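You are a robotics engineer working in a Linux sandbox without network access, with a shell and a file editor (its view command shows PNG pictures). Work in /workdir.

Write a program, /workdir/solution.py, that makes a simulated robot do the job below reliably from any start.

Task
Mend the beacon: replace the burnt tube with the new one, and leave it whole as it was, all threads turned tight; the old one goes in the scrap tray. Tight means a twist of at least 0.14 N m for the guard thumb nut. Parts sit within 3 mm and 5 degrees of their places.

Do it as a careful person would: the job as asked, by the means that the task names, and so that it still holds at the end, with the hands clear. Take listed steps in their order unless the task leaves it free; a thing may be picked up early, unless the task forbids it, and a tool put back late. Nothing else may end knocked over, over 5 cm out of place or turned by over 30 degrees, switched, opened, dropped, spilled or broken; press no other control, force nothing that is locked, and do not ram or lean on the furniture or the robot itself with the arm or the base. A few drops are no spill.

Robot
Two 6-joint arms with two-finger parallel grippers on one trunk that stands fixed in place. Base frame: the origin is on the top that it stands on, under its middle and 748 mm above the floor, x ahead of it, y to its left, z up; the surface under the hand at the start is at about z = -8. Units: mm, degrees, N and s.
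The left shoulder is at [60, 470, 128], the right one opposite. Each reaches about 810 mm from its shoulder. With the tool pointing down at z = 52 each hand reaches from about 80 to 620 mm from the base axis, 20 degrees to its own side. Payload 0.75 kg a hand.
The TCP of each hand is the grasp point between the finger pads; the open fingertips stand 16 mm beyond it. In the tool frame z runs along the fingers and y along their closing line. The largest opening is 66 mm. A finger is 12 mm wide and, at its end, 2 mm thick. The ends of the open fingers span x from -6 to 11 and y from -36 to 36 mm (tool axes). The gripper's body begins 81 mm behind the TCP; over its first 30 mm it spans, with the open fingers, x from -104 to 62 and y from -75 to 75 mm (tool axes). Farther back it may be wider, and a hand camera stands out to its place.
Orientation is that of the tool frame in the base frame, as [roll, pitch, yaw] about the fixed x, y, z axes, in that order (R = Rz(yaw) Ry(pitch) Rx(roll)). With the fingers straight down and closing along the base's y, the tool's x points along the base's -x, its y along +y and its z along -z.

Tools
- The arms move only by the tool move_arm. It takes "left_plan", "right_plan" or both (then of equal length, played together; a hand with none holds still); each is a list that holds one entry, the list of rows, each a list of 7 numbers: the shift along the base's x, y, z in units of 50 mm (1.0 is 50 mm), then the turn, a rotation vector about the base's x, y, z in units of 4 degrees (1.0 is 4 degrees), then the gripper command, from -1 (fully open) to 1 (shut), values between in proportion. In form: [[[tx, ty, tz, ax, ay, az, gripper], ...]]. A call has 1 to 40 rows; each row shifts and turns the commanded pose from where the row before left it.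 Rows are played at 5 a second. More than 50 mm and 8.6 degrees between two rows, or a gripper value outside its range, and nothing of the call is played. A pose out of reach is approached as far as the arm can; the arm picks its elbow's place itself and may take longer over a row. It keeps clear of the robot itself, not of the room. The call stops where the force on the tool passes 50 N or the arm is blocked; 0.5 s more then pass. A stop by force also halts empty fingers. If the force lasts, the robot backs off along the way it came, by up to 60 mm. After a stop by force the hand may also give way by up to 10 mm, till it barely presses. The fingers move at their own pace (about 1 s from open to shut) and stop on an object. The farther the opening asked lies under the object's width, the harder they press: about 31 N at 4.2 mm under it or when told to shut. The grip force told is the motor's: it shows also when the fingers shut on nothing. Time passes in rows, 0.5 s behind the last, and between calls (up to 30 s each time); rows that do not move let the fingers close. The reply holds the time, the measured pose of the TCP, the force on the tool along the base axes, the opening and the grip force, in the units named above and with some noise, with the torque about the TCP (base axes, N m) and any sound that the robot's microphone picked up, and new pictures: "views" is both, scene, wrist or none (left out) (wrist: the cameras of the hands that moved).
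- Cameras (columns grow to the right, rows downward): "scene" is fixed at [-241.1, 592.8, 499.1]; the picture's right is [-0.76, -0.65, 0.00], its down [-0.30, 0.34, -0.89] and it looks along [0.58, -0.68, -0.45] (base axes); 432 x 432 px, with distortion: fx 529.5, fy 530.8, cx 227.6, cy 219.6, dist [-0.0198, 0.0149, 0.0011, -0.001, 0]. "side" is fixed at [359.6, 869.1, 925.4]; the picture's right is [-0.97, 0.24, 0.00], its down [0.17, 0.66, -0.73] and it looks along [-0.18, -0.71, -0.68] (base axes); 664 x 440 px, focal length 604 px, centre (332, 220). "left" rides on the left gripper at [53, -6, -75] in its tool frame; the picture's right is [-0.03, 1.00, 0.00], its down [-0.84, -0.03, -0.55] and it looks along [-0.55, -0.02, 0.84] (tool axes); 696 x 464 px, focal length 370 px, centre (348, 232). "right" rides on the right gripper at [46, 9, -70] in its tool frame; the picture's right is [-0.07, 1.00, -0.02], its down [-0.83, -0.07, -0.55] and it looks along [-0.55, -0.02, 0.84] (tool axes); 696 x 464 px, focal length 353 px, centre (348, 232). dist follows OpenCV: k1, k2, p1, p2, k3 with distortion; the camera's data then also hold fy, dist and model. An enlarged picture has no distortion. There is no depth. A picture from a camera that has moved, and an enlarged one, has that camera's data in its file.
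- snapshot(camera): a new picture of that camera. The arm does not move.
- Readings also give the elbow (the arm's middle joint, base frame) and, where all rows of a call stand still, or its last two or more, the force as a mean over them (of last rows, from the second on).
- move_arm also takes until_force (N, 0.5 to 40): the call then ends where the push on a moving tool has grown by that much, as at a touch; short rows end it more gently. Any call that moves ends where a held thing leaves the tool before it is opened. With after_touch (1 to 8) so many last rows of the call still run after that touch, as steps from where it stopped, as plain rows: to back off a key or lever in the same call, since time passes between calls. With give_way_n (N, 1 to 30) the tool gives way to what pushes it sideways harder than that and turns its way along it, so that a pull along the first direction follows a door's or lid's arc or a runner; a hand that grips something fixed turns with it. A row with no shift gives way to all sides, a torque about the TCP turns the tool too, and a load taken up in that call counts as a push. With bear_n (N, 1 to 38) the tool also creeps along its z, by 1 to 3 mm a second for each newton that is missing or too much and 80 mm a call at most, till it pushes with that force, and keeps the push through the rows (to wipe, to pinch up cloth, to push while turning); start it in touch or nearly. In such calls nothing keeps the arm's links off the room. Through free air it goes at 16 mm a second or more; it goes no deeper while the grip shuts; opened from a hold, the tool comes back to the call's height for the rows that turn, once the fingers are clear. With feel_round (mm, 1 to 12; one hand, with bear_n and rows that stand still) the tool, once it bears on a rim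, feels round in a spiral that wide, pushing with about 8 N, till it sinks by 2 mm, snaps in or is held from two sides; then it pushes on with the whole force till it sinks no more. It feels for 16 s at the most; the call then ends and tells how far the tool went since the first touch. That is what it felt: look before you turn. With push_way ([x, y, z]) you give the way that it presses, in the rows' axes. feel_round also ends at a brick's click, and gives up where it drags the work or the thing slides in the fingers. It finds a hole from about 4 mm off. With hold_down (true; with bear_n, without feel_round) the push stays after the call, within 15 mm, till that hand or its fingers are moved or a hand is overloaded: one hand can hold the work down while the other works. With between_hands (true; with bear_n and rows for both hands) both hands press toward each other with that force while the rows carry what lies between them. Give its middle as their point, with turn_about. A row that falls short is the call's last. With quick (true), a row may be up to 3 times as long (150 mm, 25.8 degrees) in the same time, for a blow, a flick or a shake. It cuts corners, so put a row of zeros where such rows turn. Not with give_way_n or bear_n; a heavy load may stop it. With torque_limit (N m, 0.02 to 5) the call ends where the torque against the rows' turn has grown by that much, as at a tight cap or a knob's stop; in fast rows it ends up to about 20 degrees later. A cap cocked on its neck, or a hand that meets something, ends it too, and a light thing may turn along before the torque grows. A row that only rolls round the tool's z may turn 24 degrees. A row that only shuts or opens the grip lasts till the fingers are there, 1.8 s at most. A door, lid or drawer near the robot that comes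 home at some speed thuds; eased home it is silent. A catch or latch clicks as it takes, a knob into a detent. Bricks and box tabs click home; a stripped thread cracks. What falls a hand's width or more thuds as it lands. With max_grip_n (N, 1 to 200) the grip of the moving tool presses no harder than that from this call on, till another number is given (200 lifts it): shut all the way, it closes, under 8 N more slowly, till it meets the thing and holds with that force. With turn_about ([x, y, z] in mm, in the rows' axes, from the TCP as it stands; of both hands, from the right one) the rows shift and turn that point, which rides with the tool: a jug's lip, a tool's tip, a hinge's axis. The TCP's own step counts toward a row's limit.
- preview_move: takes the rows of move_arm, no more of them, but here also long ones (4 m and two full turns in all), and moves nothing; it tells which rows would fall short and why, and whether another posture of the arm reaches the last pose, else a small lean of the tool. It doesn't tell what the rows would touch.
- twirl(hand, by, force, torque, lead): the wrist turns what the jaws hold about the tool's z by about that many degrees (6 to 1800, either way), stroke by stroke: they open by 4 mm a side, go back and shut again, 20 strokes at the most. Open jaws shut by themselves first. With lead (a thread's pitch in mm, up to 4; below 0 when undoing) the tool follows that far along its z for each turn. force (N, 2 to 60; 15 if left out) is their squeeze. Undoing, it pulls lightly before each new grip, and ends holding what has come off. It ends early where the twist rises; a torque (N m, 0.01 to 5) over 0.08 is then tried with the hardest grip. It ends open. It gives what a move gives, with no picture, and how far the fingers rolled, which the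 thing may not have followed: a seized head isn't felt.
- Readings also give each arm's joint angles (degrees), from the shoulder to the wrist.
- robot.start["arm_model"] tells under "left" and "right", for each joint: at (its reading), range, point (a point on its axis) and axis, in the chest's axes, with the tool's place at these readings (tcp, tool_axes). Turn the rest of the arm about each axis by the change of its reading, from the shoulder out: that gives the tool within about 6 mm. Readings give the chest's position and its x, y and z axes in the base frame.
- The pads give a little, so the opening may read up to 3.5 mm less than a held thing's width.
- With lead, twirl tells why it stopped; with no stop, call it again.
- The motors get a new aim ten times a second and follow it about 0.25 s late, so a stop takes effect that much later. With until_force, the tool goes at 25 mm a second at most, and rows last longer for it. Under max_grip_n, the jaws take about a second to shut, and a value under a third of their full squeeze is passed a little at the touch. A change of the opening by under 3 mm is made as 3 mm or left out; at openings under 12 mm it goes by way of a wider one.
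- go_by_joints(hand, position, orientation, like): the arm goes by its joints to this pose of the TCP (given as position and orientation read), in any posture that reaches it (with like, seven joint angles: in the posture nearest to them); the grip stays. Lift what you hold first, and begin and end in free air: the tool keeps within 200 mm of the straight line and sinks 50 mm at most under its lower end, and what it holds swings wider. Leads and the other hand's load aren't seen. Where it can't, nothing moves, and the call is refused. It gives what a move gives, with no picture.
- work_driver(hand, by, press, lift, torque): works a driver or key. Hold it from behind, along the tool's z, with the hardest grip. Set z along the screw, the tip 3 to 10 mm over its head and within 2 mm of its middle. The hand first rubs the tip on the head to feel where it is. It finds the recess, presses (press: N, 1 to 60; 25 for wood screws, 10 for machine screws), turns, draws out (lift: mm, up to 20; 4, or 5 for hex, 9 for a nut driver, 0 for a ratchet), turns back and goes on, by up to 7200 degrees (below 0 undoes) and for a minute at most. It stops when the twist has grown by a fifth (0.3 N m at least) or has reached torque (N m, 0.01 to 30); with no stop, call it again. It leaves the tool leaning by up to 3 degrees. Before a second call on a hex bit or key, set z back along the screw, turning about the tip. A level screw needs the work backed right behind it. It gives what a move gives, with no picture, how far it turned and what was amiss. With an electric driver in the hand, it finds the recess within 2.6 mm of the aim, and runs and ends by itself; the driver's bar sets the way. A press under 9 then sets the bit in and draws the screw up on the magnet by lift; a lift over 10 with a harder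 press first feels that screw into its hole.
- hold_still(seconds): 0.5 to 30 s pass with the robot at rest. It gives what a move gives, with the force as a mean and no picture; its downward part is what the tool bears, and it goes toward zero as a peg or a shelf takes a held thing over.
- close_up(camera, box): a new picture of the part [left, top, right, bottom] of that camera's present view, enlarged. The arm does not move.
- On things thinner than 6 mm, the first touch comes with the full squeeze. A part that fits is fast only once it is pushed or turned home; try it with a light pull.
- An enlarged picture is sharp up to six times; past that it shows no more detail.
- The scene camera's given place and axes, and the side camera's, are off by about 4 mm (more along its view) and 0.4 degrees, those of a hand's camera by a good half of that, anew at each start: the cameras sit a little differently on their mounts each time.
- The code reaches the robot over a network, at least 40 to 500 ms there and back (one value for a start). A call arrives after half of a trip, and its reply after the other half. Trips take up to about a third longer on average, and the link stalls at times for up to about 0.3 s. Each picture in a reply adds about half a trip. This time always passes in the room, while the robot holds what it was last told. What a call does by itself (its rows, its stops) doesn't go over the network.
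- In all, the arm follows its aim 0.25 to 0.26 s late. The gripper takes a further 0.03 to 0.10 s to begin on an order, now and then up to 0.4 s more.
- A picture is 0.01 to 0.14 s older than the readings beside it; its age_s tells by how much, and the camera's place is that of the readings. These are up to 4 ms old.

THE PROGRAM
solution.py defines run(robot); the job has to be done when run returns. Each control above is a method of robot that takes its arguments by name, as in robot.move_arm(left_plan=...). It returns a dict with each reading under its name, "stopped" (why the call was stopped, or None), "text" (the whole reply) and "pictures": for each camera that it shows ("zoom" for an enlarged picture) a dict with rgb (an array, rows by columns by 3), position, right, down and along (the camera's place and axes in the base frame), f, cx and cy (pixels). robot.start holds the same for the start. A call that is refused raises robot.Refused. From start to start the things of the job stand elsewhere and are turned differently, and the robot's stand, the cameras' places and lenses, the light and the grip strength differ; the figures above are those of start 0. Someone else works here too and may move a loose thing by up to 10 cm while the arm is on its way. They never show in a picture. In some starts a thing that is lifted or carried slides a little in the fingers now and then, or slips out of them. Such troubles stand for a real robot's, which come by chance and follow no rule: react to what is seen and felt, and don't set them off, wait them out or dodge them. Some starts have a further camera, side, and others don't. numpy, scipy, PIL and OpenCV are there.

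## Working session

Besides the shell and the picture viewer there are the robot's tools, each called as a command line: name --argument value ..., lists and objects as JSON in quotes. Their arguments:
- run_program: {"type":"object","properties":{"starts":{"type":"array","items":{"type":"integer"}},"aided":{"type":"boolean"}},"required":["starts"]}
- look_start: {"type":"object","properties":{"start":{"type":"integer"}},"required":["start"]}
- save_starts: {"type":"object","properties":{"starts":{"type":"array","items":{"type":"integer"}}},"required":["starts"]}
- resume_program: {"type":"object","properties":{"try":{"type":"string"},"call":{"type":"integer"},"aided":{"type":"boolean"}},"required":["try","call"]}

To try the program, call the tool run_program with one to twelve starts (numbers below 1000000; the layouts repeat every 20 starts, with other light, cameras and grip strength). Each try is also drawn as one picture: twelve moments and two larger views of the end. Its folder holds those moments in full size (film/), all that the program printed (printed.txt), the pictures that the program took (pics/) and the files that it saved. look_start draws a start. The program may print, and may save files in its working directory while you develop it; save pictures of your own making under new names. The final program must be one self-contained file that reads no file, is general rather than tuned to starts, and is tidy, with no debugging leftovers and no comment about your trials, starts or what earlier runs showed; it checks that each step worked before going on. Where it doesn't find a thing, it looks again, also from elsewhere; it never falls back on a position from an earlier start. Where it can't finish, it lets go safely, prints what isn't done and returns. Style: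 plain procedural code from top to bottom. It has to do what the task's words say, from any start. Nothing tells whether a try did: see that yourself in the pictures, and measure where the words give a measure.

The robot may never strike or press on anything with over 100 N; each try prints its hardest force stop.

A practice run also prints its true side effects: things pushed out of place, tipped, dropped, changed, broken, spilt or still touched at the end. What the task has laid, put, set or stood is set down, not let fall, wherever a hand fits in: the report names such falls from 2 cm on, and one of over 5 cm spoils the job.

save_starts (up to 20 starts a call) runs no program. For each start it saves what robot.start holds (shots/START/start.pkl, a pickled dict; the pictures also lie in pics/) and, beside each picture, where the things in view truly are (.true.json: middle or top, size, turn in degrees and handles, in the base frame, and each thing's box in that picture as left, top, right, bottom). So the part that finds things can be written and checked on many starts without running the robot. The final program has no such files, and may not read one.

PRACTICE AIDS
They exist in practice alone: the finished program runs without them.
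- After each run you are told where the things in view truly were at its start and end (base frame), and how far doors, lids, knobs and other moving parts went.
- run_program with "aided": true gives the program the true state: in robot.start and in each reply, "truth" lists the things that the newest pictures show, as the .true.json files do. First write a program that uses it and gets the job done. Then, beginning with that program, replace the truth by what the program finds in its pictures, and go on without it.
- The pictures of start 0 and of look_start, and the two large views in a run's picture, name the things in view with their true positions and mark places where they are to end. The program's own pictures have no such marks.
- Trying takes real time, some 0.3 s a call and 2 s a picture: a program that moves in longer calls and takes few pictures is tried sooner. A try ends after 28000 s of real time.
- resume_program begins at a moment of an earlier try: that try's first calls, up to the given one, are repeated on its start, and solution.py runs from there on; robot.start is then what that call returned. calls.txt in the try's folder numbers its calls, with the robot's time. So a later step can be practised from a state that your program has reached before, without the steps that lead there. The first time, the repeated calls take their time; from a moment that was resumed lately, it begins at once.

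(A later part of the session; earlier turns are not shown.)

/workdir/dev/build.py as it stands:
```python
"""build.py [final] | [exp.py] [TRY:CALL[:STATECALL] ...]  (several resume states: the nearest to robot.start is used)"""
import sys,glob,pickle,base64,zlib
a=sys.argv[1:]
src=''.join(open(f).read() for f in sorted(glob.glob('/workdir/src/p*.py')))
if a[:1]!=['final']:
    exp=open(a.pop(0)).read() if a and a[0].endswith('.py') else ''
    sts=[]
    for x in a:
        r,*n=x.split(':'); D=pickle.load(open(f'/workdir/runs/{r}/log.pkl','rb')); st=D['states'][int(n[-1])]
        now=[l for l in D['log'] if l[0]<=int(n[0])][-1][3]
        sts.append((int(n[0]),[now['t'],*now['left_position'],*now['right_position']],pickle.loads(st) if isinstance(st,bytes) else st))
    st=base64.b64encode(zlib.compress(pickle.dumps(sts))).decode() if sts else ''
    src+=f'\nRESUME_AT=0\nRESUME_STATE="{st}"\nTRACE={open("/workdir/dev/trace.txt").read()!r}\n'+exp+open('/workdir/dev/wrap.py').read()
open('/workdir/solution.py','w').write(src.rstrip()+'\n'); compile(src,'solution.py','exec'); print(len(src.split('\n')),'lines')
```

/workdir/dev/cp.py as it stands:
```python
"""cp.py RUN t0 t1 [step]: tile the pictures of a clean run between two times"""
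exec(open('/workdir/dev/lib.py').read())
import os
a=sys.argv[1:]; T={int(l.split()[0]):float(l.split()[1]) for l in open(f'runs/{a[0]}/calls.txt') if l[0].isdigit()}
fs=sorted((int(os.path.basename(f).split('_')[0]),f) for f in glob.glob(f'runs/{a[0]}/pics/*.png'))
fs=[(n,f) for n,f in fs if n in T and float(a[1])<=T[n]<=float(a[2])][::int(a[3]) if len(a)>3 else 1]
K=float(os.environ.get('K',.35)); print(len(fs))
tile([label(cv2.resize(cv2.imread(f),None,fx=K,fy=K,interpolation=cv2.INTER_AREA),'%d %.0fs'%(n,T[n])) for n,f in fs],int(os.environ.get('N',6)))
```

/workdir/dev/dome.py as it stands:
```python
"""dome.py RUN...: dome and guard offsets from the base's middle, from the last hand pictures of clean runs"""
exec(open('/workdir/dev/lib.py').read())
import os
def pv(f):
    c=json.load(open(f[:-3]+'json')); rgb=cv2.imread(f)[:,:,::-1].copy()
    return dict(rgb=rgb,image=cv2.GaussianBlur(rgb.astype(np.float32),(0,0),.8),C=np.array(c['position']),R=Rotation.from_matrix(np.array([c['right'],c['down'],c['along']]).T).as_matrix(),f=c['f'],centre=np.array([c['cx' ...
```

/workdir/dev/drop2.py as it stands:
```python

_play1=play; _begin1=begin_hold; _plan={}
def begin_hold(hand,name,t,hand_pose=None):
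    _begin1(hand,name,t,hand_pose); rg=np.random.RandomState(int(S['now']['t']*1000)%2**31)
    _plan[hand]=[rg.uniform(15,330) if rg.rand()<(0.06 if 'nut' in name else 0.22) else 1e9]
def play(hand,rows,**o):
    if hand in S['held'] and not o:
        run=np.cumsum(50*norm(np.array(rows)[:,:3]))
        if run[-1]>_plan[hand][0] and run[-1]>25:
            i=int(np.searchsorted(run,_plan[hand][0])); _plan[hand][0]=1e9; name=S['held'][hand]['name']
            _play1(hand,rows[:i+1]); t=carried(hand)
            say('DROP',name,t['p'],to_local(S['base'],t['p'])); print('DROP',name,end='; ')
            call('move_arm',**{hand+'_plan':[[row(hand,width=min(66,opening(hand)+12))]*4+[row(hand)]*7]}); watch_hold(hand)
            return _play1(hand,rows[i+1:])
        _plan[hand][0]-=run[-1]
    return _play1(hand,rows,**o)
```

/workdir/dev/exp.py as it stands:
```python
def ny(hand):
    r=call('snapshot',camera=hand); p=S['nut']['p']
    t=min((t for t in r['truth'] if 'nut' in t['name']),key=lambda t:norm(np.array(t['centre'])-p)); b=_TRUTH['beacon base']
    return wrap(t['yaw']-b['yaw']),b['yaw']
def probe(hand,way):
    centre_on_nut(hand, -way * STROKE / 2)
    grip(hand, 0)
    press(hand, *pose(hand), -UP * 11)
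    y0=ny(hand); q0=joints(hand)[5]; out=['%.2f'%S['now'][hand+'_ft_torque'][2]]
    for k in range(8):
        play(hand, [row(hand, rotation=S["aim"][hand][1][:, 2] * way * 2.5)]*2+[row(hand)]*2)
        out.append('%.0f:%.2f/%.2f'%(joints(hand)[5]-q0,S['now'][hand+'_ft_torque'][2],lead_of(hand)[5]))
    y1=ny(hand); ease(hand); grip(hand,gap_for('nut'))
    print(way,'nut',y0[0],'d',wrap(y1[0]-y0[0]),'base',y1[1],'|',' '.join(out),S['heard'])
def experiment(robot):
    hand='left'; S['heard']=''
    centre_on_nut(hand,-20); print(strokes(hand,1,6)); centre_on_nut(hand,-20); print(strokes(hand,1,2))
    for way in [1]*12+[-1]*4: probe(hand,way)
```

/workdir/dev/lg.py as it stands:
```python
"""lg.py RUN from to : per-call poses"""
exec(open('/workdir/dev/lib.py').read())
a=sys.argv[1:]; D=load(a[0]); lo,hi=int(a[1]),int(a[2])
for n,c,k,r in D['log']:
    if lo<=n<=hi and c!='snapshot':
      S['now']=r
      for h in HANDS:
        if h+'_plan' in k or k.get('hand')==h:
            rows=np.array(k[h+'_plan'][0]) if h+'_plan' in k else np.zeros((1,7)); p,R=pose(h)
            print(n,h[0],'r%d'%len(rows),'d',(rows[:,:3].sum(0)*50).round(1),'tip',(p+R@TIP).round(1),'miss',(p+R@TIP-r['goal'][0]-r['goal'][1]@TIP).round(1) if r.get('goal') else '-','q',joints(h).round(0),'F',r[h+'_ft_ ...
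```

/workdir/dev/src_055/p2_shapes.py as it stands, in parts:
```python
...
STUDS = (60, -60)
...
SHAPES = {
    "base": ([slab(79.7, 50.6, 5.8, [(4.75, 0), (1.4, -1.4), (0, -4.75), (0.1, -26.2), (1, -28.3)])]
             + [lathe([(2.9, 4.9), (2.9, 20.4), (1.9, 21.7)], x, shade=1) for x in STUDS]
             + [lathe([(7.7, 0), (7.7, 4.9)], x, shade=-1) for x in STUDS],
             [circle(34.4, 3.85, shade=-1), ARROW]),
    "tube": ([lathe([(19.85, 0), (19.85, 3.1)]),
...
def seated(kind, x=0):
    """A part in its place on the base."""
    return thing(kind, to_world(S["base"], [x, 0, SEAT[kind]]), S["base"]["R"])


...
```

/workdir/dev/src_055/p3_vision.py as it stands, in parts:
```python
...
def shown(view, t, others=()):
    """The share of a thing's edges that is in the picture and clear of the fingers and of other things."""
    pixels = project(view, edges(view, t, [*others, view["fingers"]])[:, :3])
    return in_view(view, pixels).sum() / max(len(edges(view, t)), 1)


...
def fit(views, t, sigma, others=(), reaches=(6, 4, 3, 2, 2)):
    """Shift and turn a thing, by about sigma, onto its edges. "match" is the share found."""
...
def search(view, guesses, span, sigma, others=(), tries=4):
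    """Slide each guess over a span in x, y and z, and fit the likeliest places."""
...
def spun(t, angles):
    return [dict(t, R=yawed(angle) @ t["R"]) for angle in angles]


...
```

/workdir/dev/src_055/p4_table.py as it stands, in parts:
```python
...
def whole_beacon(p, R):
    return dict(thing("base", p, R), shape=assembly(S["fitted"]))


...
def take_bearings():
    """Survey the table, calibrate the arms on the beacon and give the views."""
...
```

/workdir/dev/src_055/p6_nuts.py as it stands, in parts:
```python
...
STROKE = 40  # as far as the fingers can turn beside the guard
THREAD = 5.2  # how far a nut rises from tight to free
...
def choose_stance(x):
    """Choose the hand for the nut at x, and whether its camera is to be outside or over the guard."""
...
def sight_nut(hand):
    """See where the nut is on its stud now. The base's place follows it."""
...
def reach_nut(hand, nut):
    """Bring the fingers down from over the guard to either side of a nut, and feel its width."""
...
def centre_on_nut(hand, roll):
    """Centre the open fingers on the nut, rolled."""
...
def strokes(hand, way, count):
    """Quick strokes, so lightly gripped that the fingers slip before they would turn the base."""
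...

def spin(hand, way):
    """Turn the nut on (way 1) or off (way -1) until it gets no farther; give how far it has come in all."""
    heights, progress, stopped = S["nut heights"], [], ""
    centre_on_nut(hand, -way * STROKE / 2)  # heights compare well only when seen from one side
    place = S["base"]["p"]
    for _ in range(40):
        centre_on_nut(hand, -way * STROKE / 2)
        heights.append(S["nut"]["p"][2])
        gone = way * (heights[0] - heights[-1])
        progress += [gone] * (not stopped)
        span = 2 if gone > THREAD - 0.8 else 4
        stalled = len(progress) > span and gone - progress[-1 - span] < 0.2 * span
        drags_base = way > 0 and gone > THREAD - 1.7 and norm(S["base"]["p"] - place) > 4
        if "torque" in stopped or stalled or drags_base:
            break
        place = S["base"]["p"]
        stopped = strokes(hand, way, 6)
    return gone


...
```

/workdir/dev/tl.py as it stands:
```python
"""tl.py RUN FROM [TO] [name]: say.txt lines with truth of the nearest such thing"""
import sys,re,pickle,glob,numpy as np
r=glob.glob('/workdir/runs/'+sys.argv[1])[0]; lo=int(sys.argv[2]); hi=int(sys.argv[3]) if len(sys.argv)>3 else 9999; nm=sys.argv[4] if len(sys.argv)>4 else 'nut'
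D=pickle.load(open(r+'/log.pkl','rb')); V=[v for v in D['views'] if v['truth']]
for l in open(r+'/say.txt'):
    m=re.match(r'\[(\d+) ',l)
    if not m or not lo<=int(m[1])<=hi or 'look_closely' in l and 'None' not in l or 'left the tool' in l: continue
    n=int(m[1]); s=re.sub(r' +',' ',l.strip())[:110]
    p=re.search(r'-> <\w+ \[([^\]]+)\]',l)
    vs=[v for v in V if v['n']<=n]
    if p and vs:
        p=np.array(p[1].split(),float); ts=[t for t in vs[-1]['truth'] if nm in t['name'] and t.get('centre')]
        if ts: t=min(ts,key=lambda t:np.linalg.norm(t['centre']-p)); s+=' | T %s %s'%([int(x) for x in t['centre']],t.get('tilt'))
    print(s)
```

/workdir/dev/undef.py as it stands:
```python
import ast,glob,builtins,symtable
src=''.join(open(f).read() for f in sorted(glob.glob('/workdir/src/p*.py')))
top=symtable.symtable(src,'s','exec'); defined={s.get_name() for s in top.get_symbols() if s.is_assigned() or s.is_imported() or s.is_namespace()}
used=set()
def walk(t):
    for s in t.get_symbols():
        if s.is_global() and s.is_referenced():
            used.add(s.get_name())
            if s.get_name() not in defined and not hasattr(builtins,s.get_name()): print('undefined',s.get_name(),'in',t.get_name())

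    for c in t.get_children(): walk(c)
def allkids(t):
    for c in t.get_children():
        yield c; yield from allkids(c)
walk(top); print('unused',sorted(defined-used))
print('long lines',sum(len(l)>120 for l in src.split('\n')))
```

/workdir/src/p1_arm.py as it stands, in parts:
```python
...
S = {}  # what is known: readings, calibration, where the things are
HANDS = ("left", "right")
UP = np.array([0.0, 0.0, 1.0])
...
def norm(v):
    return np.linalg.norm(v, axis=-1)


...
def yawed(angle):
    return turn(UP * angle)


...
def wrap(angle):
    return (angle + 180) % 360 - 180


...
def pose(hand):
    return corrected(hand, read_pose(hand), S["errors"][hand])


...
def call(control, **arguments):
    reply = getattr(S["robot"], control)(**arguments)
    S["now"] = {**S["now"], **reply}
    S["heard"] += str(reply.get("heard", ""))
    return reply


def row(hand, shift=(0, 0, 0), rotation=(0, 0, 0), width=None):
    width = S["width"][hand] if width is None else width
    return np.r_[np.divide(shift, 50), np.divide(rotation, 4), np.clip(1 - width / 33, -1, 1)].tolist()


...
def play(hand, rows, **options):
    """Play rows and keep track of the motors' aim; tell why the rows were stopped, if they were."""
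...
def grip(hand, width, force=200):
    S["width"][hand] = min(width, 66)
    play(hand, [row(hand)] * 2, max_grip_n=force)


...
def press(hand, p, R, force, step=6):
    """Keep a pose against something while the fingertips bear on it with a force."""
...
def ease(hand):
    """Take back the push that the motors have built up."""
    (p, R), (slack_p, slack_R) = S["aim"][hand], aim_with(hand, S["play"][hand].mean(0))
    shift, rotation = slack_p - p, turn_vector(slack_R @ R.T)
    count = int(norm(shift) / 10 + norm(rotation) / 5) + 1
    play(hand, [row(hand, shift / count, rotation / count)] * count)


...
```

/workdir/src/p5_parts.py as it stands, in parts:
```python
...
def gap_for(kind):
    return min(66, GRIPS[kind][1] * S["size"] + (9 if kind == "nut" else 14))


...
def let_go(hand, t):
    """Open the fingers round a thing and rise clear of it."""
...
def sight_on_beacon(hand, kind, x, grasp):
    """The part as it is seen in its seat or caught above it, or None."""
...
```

View /workdir/dev/a.png

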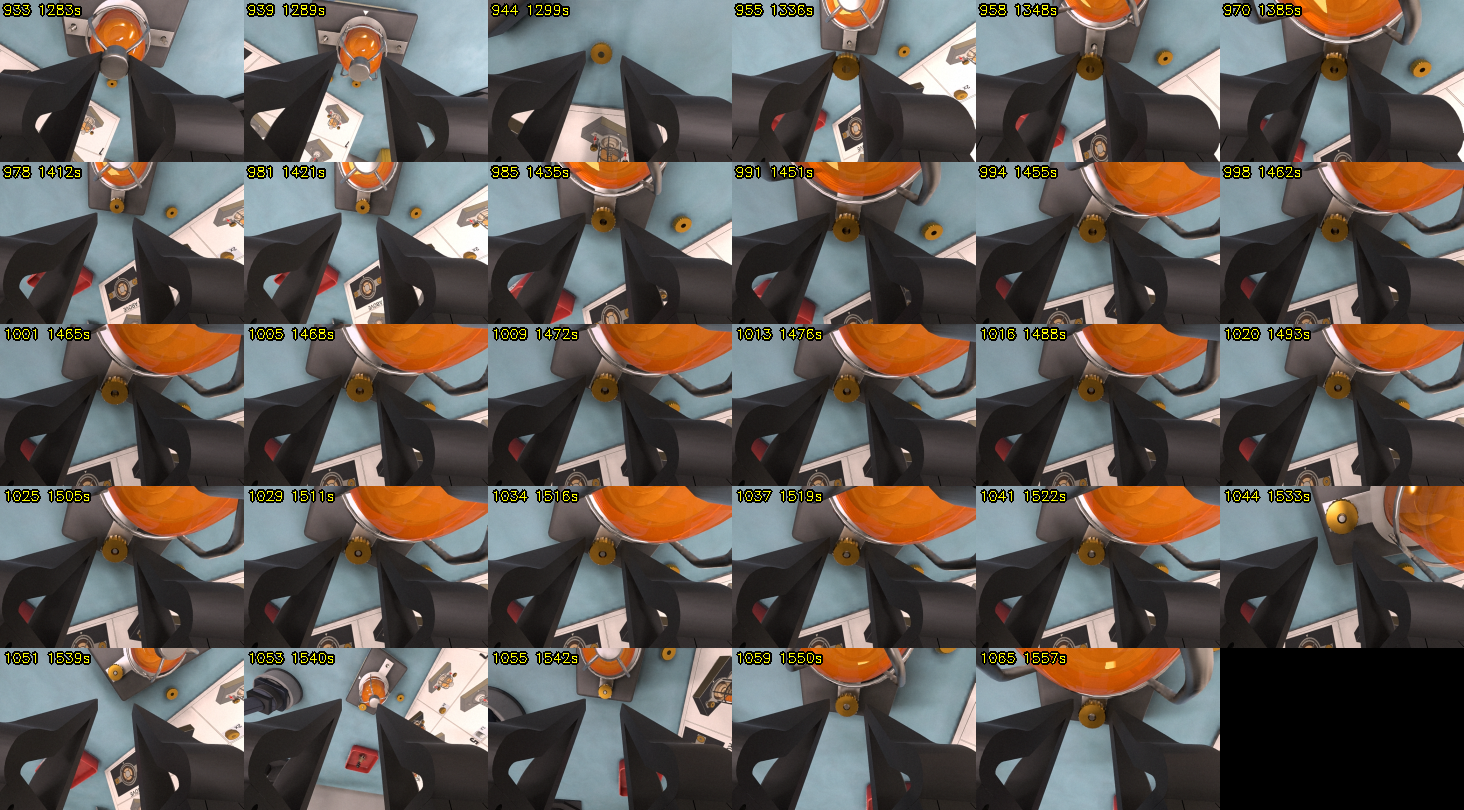

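```bash
cd /workdir && python dev/lg.py 053_start129 1056 1074 | cut -c1-190; python dev/tl.py 053_start129 1000 1160 | cut -c1-130
```

```text
1056 r r1 d [-1.6  1.2 -0.5] tip [129.8  51.9  42. ] miss [ 0.1 -0.4  0. ] q [ 83.  47.  58.  -2.  70. -12.] F [0.1, -2.1, -0.3] T -0.07 w 29.4 0.0  
1057 r r1 d [ 0.8 -0.7  0.5] tip [129.8  52.3  42. ] miss - q [ 83.  47.  58.  -2.  70. -12.] F [-0.7, -1.6, 0.0] T 0.01 w 29.4 0.1  
1059 r r1 d [-0.1  0.4  0. ] tip [129.8  52.2  42. ] miss - q [ 83.  47.  58.  -2.  70. -12.] F [-1.4, -2.3, -0.2] T 0.03 w 29.4 0.0  
1060 r r2 d [0. 0. 0.] tip [129.7  51.7  42. ] miss - q [ 83.  47.  58.  -2.  71. -12.] F [-0.9, -6.8, -0.8] T 0.15 w 18.2 32.6  
1061 r r5 d [ -2.  -11.3 -29.3] tip [129.7  51.4  41.2] miss - q [ 83.  47.  58.  -2.  70. -12.] F [1.3, 4.5, 16.4] T 0.25 w 18.2 33.3  
1062 r r16 d [0. 0. 0.] tip [126.8  51.6  38.9] miss - q [83. 47. 58. -2. 71. 27.] F [0.6, 5.1, 18.0] T 0.23 w 18.2 33.2  
1063 r r4 d [ 1.3 10.1 26.1] tip [126.9  51.6  38.9] miss - q [83. 47. 58. -2. 71. 27.] F [-0.1, -4.6, -0.4] T 0.08 w 17.8 32.6  
1064 r r2 d [0. 0. 0.] tip [124.9  52.8  39.2] miss - q [84. 48. 58. -2. 70. 27.] F [-0.5, -2.5, -0.4] T -0.01 w 29.0 0.0  
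1066 r r6 d [ 5.3 -0.4  5.7] tip [130.5  52.5  38.5] miss [ 0.4  0.4 -0.8] q [ 83.  47.  58.  -2.  69. -11.] F [0.2, 5.7, -1.3] T -0.09 w 29.0 0.4  
1067 r r1 d [-4.2  1.5 -5.4] tip [129.9  51.   38. ] miss - q [ 83.  47.  59.  -2.  70. -11.] F [-0.8, -2.5, -1.2] T -0.01 w 29.0 0.0  
1068 r r2 d [0. 0. 0.] tip [130.6  52.2  38.7] miss - q [ 83.  47.  58.  -2.  69. -11.] F [0.8, 0.8, 2.4] T -0.03 w 19.1 33.2  
1069 r r5 d [ -2.5 -10.4 -28.7] tip [130.6  52.1  38.8] miss - q [ 83.  47.  59.  -2.  69. -11.] F [2.3, 5.6, 19.0] T -0.01 w 19.1 33.6  
1070 r r16 d [0. 0. 0.] tip [129.1  53.3  39.1] miss - q [83. 47. 59. -2. 69. 28.] F [2.4, 4.7, 19.3] T 0.14 w 18.8 32.3  
1071 r r4 d [ 3.3 10.5 29.4] tip [129.2  53.4  39. ] miss - q [83. 47. 58. -2. 69. 29.] F [-0.2, 4.4, 3.1] T -0.01 w 18.8 33.3  
1072 r r2 d [0. 0. 0.] tip [129.7  52.9  39.3] miss - q [83. 47. 59. -2. 69. 28.] F [1.3, 4.0, 1.0] T -0.11 w 28.4 0.2  
1074 r r8 d [-7.5  2.  -5.3] tip [125.7  51.8  36.9] miss [-2.6 -1.7 -2.4] q [ 84.  48.  58.  -1.  70. -20.] F [-1.2, -9.7, -0.3] T -0.06 w 28.7 0.1  
[1002 1282s] sight_on_beacon(right nut 60) -> <nut [125.7 56.4 36.9] yaw -107.1 tilt 0.1 m 0.63> | T [123, 55, 51] 0
[1002 1282s] put_on(right first nut 60) -> None
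[1005 1285s] sight_on_beacon(right nut 60) -> <nut [125.6 56.3 36.6] yaw -107.1 tilt 0.2 m 0.67> | T [123, 55, 51] 0
[1005 1285s] MARK turn_tight(right <nut [125.6 56.3 36.6] yaw -107.1 tilt 0.2 m 0.67>)
[1050 1406s] ! stopped in row 34 (right hand): the torque grew by the amount asked; t [0.01, 0.0]
[1057 1412s] spin(right 1) -> 4.93
[1064 1422s] wrench(right 1 0.24) -> 0.23
[1072 1436s] wrench(right 1 0.24) -> 0.14
[1081 1452s] wrench(right 1 0.24) -> 0.31
[1091 1467s] wrench(right 1 0.20) -> 0.37
[1101 1482s] wrench(right 1 0.17) -> 0.15
[1107 1490s] ! stopped in row 5 (right hand): the torque grew by the amount asked; th [-0.01, -0.1]
[1108 1491s] wrench(right 1 0.17) -> inf
[1117 1503s] wrench(right 1) -> 0.47
[1127 1515s] wrench(right 1) -> 0.18
[1136 1526s] wrench(right 1) -> 0.47
[1144 1536s] wrench(right 1) -> 0.54
[1145 1536s] tighten(right) -> None
[1149 1540s] turn_tight(right <nut [125.6 56.3 36.6] yaw -107.1 tilt 0.2 m 0.67>) -> True
[1149 1540s] screw_on(first nut) -> None
[1149 1540s] MARK screw_on(second nut)
[1149 1540s] choose_stance(-60) -> left
[1149 1540s] MARK put_on(left second nut -60)
[1149 1540s] MARK stand_up(left second nut)
[1154 1551s] look_closely(left second nut) -> None
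[1158 1582s] find(left second nut) -> <nut [ 13.9 150.2 -5.6] yaw -0.0 tilt 0.1 m 0.93> | T [11, 151, 4] 0
[1158 1582s] stand_up(left second nut) -> <nut [ 13.9 150.2 -5.6] yaw -0.0 tilt 0.1 m 0.93> | T [11, 151, 4] 0
```

```bash
cd /workdir && cat >> dev/dome.py <<'E'
run,x,y,yaw,size=sys.argv[1],*map(float,sys.argv[2:6])
S.update(size=size,fitted=[('tube',0),('dome',0),('guard',0)]); ims=[]
fs=sorted((int(os.path.basename(f).split('_')[0]),f) for f in glob.glob(f'runs/{run}/pics/*.png') if 'left' in f or 'right' in f)
for n,f in fs[-95:]:
    v=pv(f); g=whole_beacon([x,y,30],yawed(yaw))
    if v['C'][2]<190 or shown(v,g)<.6: continue
    b=search(v,spun(g,range(-9,10,3)),[30,30,0],[9,9,15,4,4,5]); b=fit([v],b,[5,5,5,3,3,3])
    if b['match']<.45: continue
    S['base']=b; d0=seated('dome'); b=fit([v],dict(b,shape=SHAPES['base']),[2,2,2,1,1,1],[d0,seated('guard')]); S['base']=b
    d=fit([v],seated('dome'),[3,3,0,0,0,0]); gd=fit([v],seated('guard'),[3,3,0,0,0,2],[d])
    print(n,'base %.2f dome %.2f'%(b['match'],d['match']),(d['p']-b['p'])[:2],'guard %.2f'%gd['match'],(gd['p']-b['p'])[:2])
E
python dev/dome.py 055_start151 182 164 -26 0.989; cat dev/tight.py; cat dev/offs.py; grep -h -i "adv\|break" runs/044_*/say.txt | head -30 | cut -c1-160
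```

```text
829 base 0.70 dome 0.60 [-0.43 -1.23] guard 0.17 [-0.14  0.8 ]
847 base 0.76 dome 0.55 [-0.33 -0.57] guard 0.22 [ 0.53 -0.78]
861 base 0.80 dome 0.48 [-0.95 -1.38] guard 0.19 [0.87 0.89]
864 base 0.74 dome 0.49 [-0.49 -0.91] guard 0.19 [0.34 0.24]
889 base 0.76 dome 0.43 [-1.29 -0.4 ] guard 0.61 [-0.21 -1.36]
895 base 0.65 dome 0.62 [-1.14 -0.6 ] guard 0.82 [ 0.21 -1.05]
910 base 0.88 dome 0.93 [-0.37 -0.02] guard 0.61 [ 0.1  -0.57]
931 base 0.83 dome 0.93 [-0.11 -0.14] guard 0.55 [-0.08 -0.89]
934 base 0.81 dome 0.86 [-0.12  0.06] guard 0.56 [-0.16 -0.76]
1073 base 0.52 dome 0.28 [-1.99  1.01] guard 0.78 [-0.91 -0.47]
1097 base 0.61 dome 0.57 [-0.23  0.99] guard 0.73 [-0.47  0.68]
1100 base 0.58 dome 0.51 [-0.24  0.97] guard 0.74 [-0.54  0.61]

def ny(hand):
    r=call('snapshot',camera=hand); p=S['nut']['p']
    n=[t for t in r['truth'] if 'nut' in t['name']]; b=_TRUTH['beacon base']
    t=min(n,key=lambda t:norm(np.array(t['centre'])-p))
    return wrap(t['yaw']-b['yaw']),b['yaw']
def tighten(hand):
    out=[]
    for w in (-1,1):
        play(hand,[row(hand,rotation=S["aim"][hand][1][:,2]*w*2.5)]*2); out.append('%.2f'%S['now'][hand+'_ft_torque'][2])
    y0=ny(hand); b0=y0[1]
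    for k in range(10):
        tw=wrench(hand,1,angle=20); y=ny(hand)
        out.append('%d/%.2f'%(-wrap(y[0]-y0[0]),tw)); y0=y
        if abs(wrap(y[1]-b0))>15: break
    print('T',' '.join(out),'base',wrap(y[1]-b0),S['heard'][-30:])
"""offs.py PREFIX..: parts' mean offsets from the base during the nut phase (truth)"""
exec(open('/workdir/dev/lib.py').read())
import re
for r in [r for p in sys.argv[1:] for r in sorted(glob.glob('/workdir/runs/%s_*'%p))]:
    m=re.search(r'\[(\d+) \S+ MARK screw_on\(second',open(r+'/say.txt').read())
    if not m: continue
    D=pickle.load(open(r+'/log.pkl','rb')); O={}; seen=set()
    for v in D['views']:
        T={t['name']:t for t in v['truth'] or []}
        if v['n']>int(m[1]) and 'beacon base' in T:
            b=T['beacon base']
            for k in ('new tube','reflector ring','clear inner lens','amber dome','wire guard'):
                if k in T:
                    key=(k,tuple(T[k]['centre']),tuple(b['centre']))
                    if key in seen: continue
                    seen.add(key); O.setdefault(k,[]).append(np.r_[(np.array(T[k]['centre'])-b['centre'])@yawed(b['yaw']),T[k].get('tilt',0)])
    print(r.split('/')[-1],' '.join('%s %.1f z%.0f t%d (%d)'%(k.split()[-1],norm(np.mean(o,0)[:2]),np.mean(o,0)[2],o[-1][3],len(o)) for k,o in O.items()))
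```

```bash
cd /workdir && cat runs/044_*/printed.txt | grep "^T" | cut -c1-150 | head -20; cat > dev/endcheck.py <<'E'

def ny(hand):
    r=call('snapshot',camera=hand); p=S['nut']['p']
    n=[t for t in r['truth'] if 'nut' in t['name']]; b=_TRUTH['beacon base']
    t=min(n,key=lambda t:norm(np.array(t['centre'])-p))
    return wrap(t['yaw']-b['yaw']),b['yaw']
def endcheck():
    for h in HANDS: grip(h,66)
    views=take_bearings(); out=[]
    for v in views[12:]:
        b=fit([v],S['base'],[3,3,3,1,1,1]); keep=S['base']; S['base']=b
        b=fit([v],dict(b,shape=SHAPES['base']),[2,2,2,1,1,1],[seated('dome'),seated('guard')]+[seated('nut',x) for x in STUDS]); S['base']=b
        d=fit([v],seated('dome'),[3,3,0,0,0,0],[seated('guard')]); S['base']=keep
        if b['match']>.5 and d['match']>.45: out.append((d['p']-b['p'])[:2])
    print('dome off',np.median(out,0),'sd',np.std(out,0),len(out))
    for x in STUDS:
        hand=choose_stance(x); reach_nut(hand,sight_on_beacon(hand,'nut',x,nut_pose)); res=[]
        for k in range(2):
            centre_on_nut(hand,20); y0=ny(hand); grip(hand,0); press(hand,*pose(hand),-UP*11)
            step=S['aim'][hand][1][:,2]*-1
            for i in range(10):
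                play(hand,[row(hand,rotation=step)]*4); tq=-S['now'][hand+'_ft_torque'][2]; y=ny(hand)
                res.append('%d/%.2f'%(wrap(y[0]-y0[0]),tq))
            ease(hand); grip(hand,gap_for('nut')); res.append('| b%d |'%wrap(y[1]-y0[1]))
        print(hand,x,' '.join(res)); let_go(hand,S['nut'])
def job(): return [('check',endcheck)]
E
python dev/build.py dev/endcheck.py
```

```text
T -0.12 0.07 17/0.36 14/0.38 0/0.40 1/0.41 0/0.37 0/0.30 0/0.32 1/0.33 0/0.35 0/0.34 base 4.0 
T -0.09 0.11 -1/0.33 base 17.0 
T -0.13 0.09 7/0.15 1/0.06 0/0.26 1/0.32 1/0.33 9/0.13 0/0.37 11/0.24 0/0.22 1/0.19 base 0.0 
T -0.08 0.09 4/0.39 2/0.53 1/0.40 0/0.31 1/0.40 0/0.40 0/0.36 1/0.28 0/0.40 0/0.23 base 0.0 
T -0.17 0.07 17/0.63 16/0.31 18/0.39 19/0.46 7/0.50 7/0.43 15/0.51 4/inf 15/0.50 2/inf base 1.0 
T -0.13 0.06 14/0.73 1/inf 1/inf 11/0.44 13/0.36 18/0.38 1/inf 10/0.46 5/0.54 10/0.45 base 1.0 
T -0.08 0.10 5/0.26 2/0.29 12/0.40 10/0.43 0/0.56 1/0.37 1/0.43 0/0.42 6/0.48 -1/0.32 base 11.0 
T -0.09 0.10 7/0.14 13/0.22 8/0.22 19/0.26 10/0.34 0/0.18 -2/0.30 0/0.10 1/0.37 1/0.22 base 10.0 
T -0.12 0.09 2/0.54 1/0.25 9/0.18 -1/0.23 1/0.25 15/0.22 0/0.29 1/0.34 0/0.29 18/0.30 base 1.0 
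T -0.11 0.07 7/0.33 0/0.26 2/0.29 0/0.14 17/0.27 0/0.32 1/0.29 6/0.32 0/0.40 1/0.39 base 0.0 
T -0.08 0.04 14/0.21 20/0.36 4/0.39 7/0.32 14/0.40 18/0.43 4/0.49 1/0.34 1/0.48 1/0.30 base 2.0 
T -0.09 0.08 7/0.38 6/0.23 16/0.19 18/0.18 17/0.30 9/0.30 16/0.27 0/0.34 0/0.56 base 20.0 
T -0.04 0.11 7/0.44 1/0.51 1/0.52 6/0.19 0/0.16 -1/0.15 0/0.26 1/0.15 7/-0.10 0/0.06 base 0.0 
T -0.05 0.04 2/0.16 2/0.13 0/0.09 7/0.19 0/-0.01 0/0.11 0/0.02 0/-0.14 7/0.19 0/0.22 base 0.0 
T -0.08 0.13 2/0.38 7/0.31 1/0.19 0/0.13 0/0.14 0/0.13 1/0.22 0/0.04 0/0.11 0/0.16 base 2.0 
T -0.09 0.10 5/0.32 10/0.18 7/0.23 4/0.29 0/0.21 11/0.25 0/0.25 0/0.16 15/0.27 15/0.37 base 15.0 
2304 lines
```

resume_program --try "055_start151" --call 1218 --aided true

```text
start 151: the program ran to its end; ended at 2499 s after 202 calls; force stops 0; side effects: none; picture: runs/056_start151/film.png
truly, at the start (base frame, mm): beacon base middle [186.0, 166.0, 24.0], turned -29.0 degrees; new tube middle [344.0, 224.0, 11.0], turned 31.0 degrees; amber dome middle [186.0, 166.0, 67.0], turned -29.0 degrees; wire guard middle [186.0, 166.0, 81.0], turned -29.0 degrees; guard thumb nut middle [134.0, 195.0, 46.0], turned 172.0 degrees; guard thumb nut middle [238.0, 137.0, 45.0], turned 85.0 degrees; scrap top [249.0, -52.0, 0.0], turned -121.0 degrees; alarm clock middle [438.0, -503.0, 68.0], turned -100.0 degrees; spare tube holder middle [365.0, 357.0, 6.0], turned -71.0 degrees; fuse bin middle [562.0, 530.0, 59.0], turned -97.0 degrees
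truly, at the end (base frame, mm): beacon base middle [186.0, 173.0, 24.0], turned -17.0 degrees; new tube middle [186.0, 173.0, 50.0], turned -17.0 degrees; amber dome middle [187.0, 175.0, 67.0], turned -17.0 degrees; wire guard middle [186.0, 173.0, 81.0], turned -16.0 degrees; guard thumb nut middle [129.0, 190.0, 45.0], turned -157.0 degrees; guard thumb nut middle [243.0, 155.0, 45.0], turned -21.0 degrees; burnt tube middle [253.0, -70.0, 16.0], turned -174.0 degrees; scrap top [249.0, -52.0, 0.0], turned -121.0 degrees; spare tube holder middle [365.0, 357.0, 6.0], turned -71.0 degrees; alarm clock middle [438.0, -503.0, 68.0], turned -100.0 degrees; fuse bin middle [562.0, 530.0, 59.0], turned -97.0 degrees; scrap tray middle [249.0, -52.0, 13.0], turned -121.0 degrees
dome off [0.15 1.94] sd [0.95 0.94] 10
left 60 0/0.07 0/0.11 0/0.11 1/0.41 2/0.41 6/0.39 9/0.44 13/0.34 17/0.49 21/0.41 | b1 | 0/0.42 1/0.33 1/0.32 2/0.30 2/0.27 2/0.30 2/0.29 2/0.35 3/0.30 3/0.42 | b0 |
left -60 1/0.35 3/0.36 5/0.45 9/0.42 13/0.37 17/0.39 18/0.48 18/0.51 21/0.55 25/0.51 | b6 | 0/0.30 1/0.19 1/0.26 1/0.28 2/0.19 2/0.21 2/0.29 4/0.41 7/0.40 10/0.46 | b0 |
```

```bash
cd /workdir; python - <<'E'
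import sys; sys.path.insert(0,'dev'); from ed import *
put('''def last_strokes(hand):
    """Strokes for a nut that is nearly down; they also end when it begins to drag the base."""
    place = S["base"]["p"]
    for _ in range(3):
        stopped = strokes(hand, 1, 2)
        sight_nut(hand)
        if norm(S["base"]["p"] - place) > 4:
            return "the torque drags the base"
        if stopped:
            break
    return stopped
''',after='strokes')
put('''def spin(hand, way):
    """Turn the nut on (way 1) or off (way -1) until it gets no farther; give how far it has come in all."""
    heights, progress, stopped = S["nut heights"], [], ""
    centre_on_nut(hand, -way * STROKE / 2)  # heights compare well only when seen from one side
    for _ in range(40):
        centre_on_nut(hand, -way * STROKE / 2)
        heights.append(S["nut"]["p"][2])
        gone = way * (heights[0] - heights[-1])
        progress += [gone] * (not stopped)
        span = 2 if gone > THREAD - 0.8 else 4
        if "torque" in stopped or len(progress) > span and gone - progress[-1 - span] < 0.2 * span:
            break
        stopped = last_strokes(hand) if way > 0 and gone > THREAD - 1.7 else strokes(hand, way, 6)
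    return gone
''')
E
python dev/undef.py; cat dev/so.py; python dev/so.py 036 044 046 050 051 053 2>&1 | cut -c1-200 | head -30
```

```text
unused ['bar', 'run']
long lines 0
"""so.py RUNPREFIX..: lost holds"""
exec(open('/workdir/dev/lib.py').read())
for pre in sys.argv[1:]:
  for r in sorted(glob.glob('/workdir/runs/%s_*'%pre)):
    D=pickle.load(open(r+'/log.pkl','rb')); out=[]
    for i,(n,c,k,now) in enumerate(D['log']):
        st=D['states'].get(n-1); 
        if isinstance(st,bytes): st=pickle.loads(st)
        if not st: continue
        for h,t in st.get('held',{}).items():
            if now[h+'_width']<0.6*GRIPS[t['kind']][1] or 'left the tool' in (now['stopped'] or ''):
                out.append((n,t['name'],now[h+'_width'],now[h+'_position'],D['log'][i-1][3][h+'_position']))
    print(r.split('/')[-1],out)
036_start20 []
036_start21 []
036_start22 []
036_start23 []
036_start24 []
036_start25 []
036_start27 []
036_start30 []
036_start34 []
036_start35 []
036_start36 [(338, 'guard', 1.3, [230.4, 115.6, 188.4], [228.2, 116.8, 166.4])]
036_start38 []
044_start26 []
044_start28 []
044_start29 []
044_start31 []
044_start32 [(828, 'guard', 0.0, [393.2, 378.3, 205.4], [393.7, 377.6, 109.7])]
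044_start33 []
044_start37 []
044_start39 []
044_start40 []
044_start44 []
044_start50 []
044_start58 []
046_start60 []
046_start61 []
046_start62 []
046_start66 []
046_start67 []
046_start69 [(378, 'second nut', 0.0, [156.1, 168.9, 137.4], [155.6, 168.3, 76.2])]
```

```bash
cd /workdir && python dev/so.py 034 046 050 051 053 2>&1 | grep -v "\[\]" | cut -c1-200; grep -c "def spin" src/p6_nuts.py; sed -i "s/(0.06 if 'nut' in name else 0.22)/(0.05 if 'nut' in name else 0.6 if name=='guard' and not _plan.get('g') else 0.08)/; s/say('DROP'/_plan['g']=_plan.get('g') or name=='guard'; say('DROP'/" dev/drop2.py; python dev/build.py dev/drop2.py
```

```text
046_start69 [(378, 'second nut', 0.0, [156.1, 168.9, 137.4], [155.6, 168.3, 76.2])]
051_start104 [(262, 'first nut', 0.0, [147.8, 73.6, 141.9], [207.1, 153.3, 136.8])]
051_start107 [(189, 'first nut', 0.0, [160.5, -119.5, 96.7], [143.7, -46.2, 93.2])]
1
2303 lines
```

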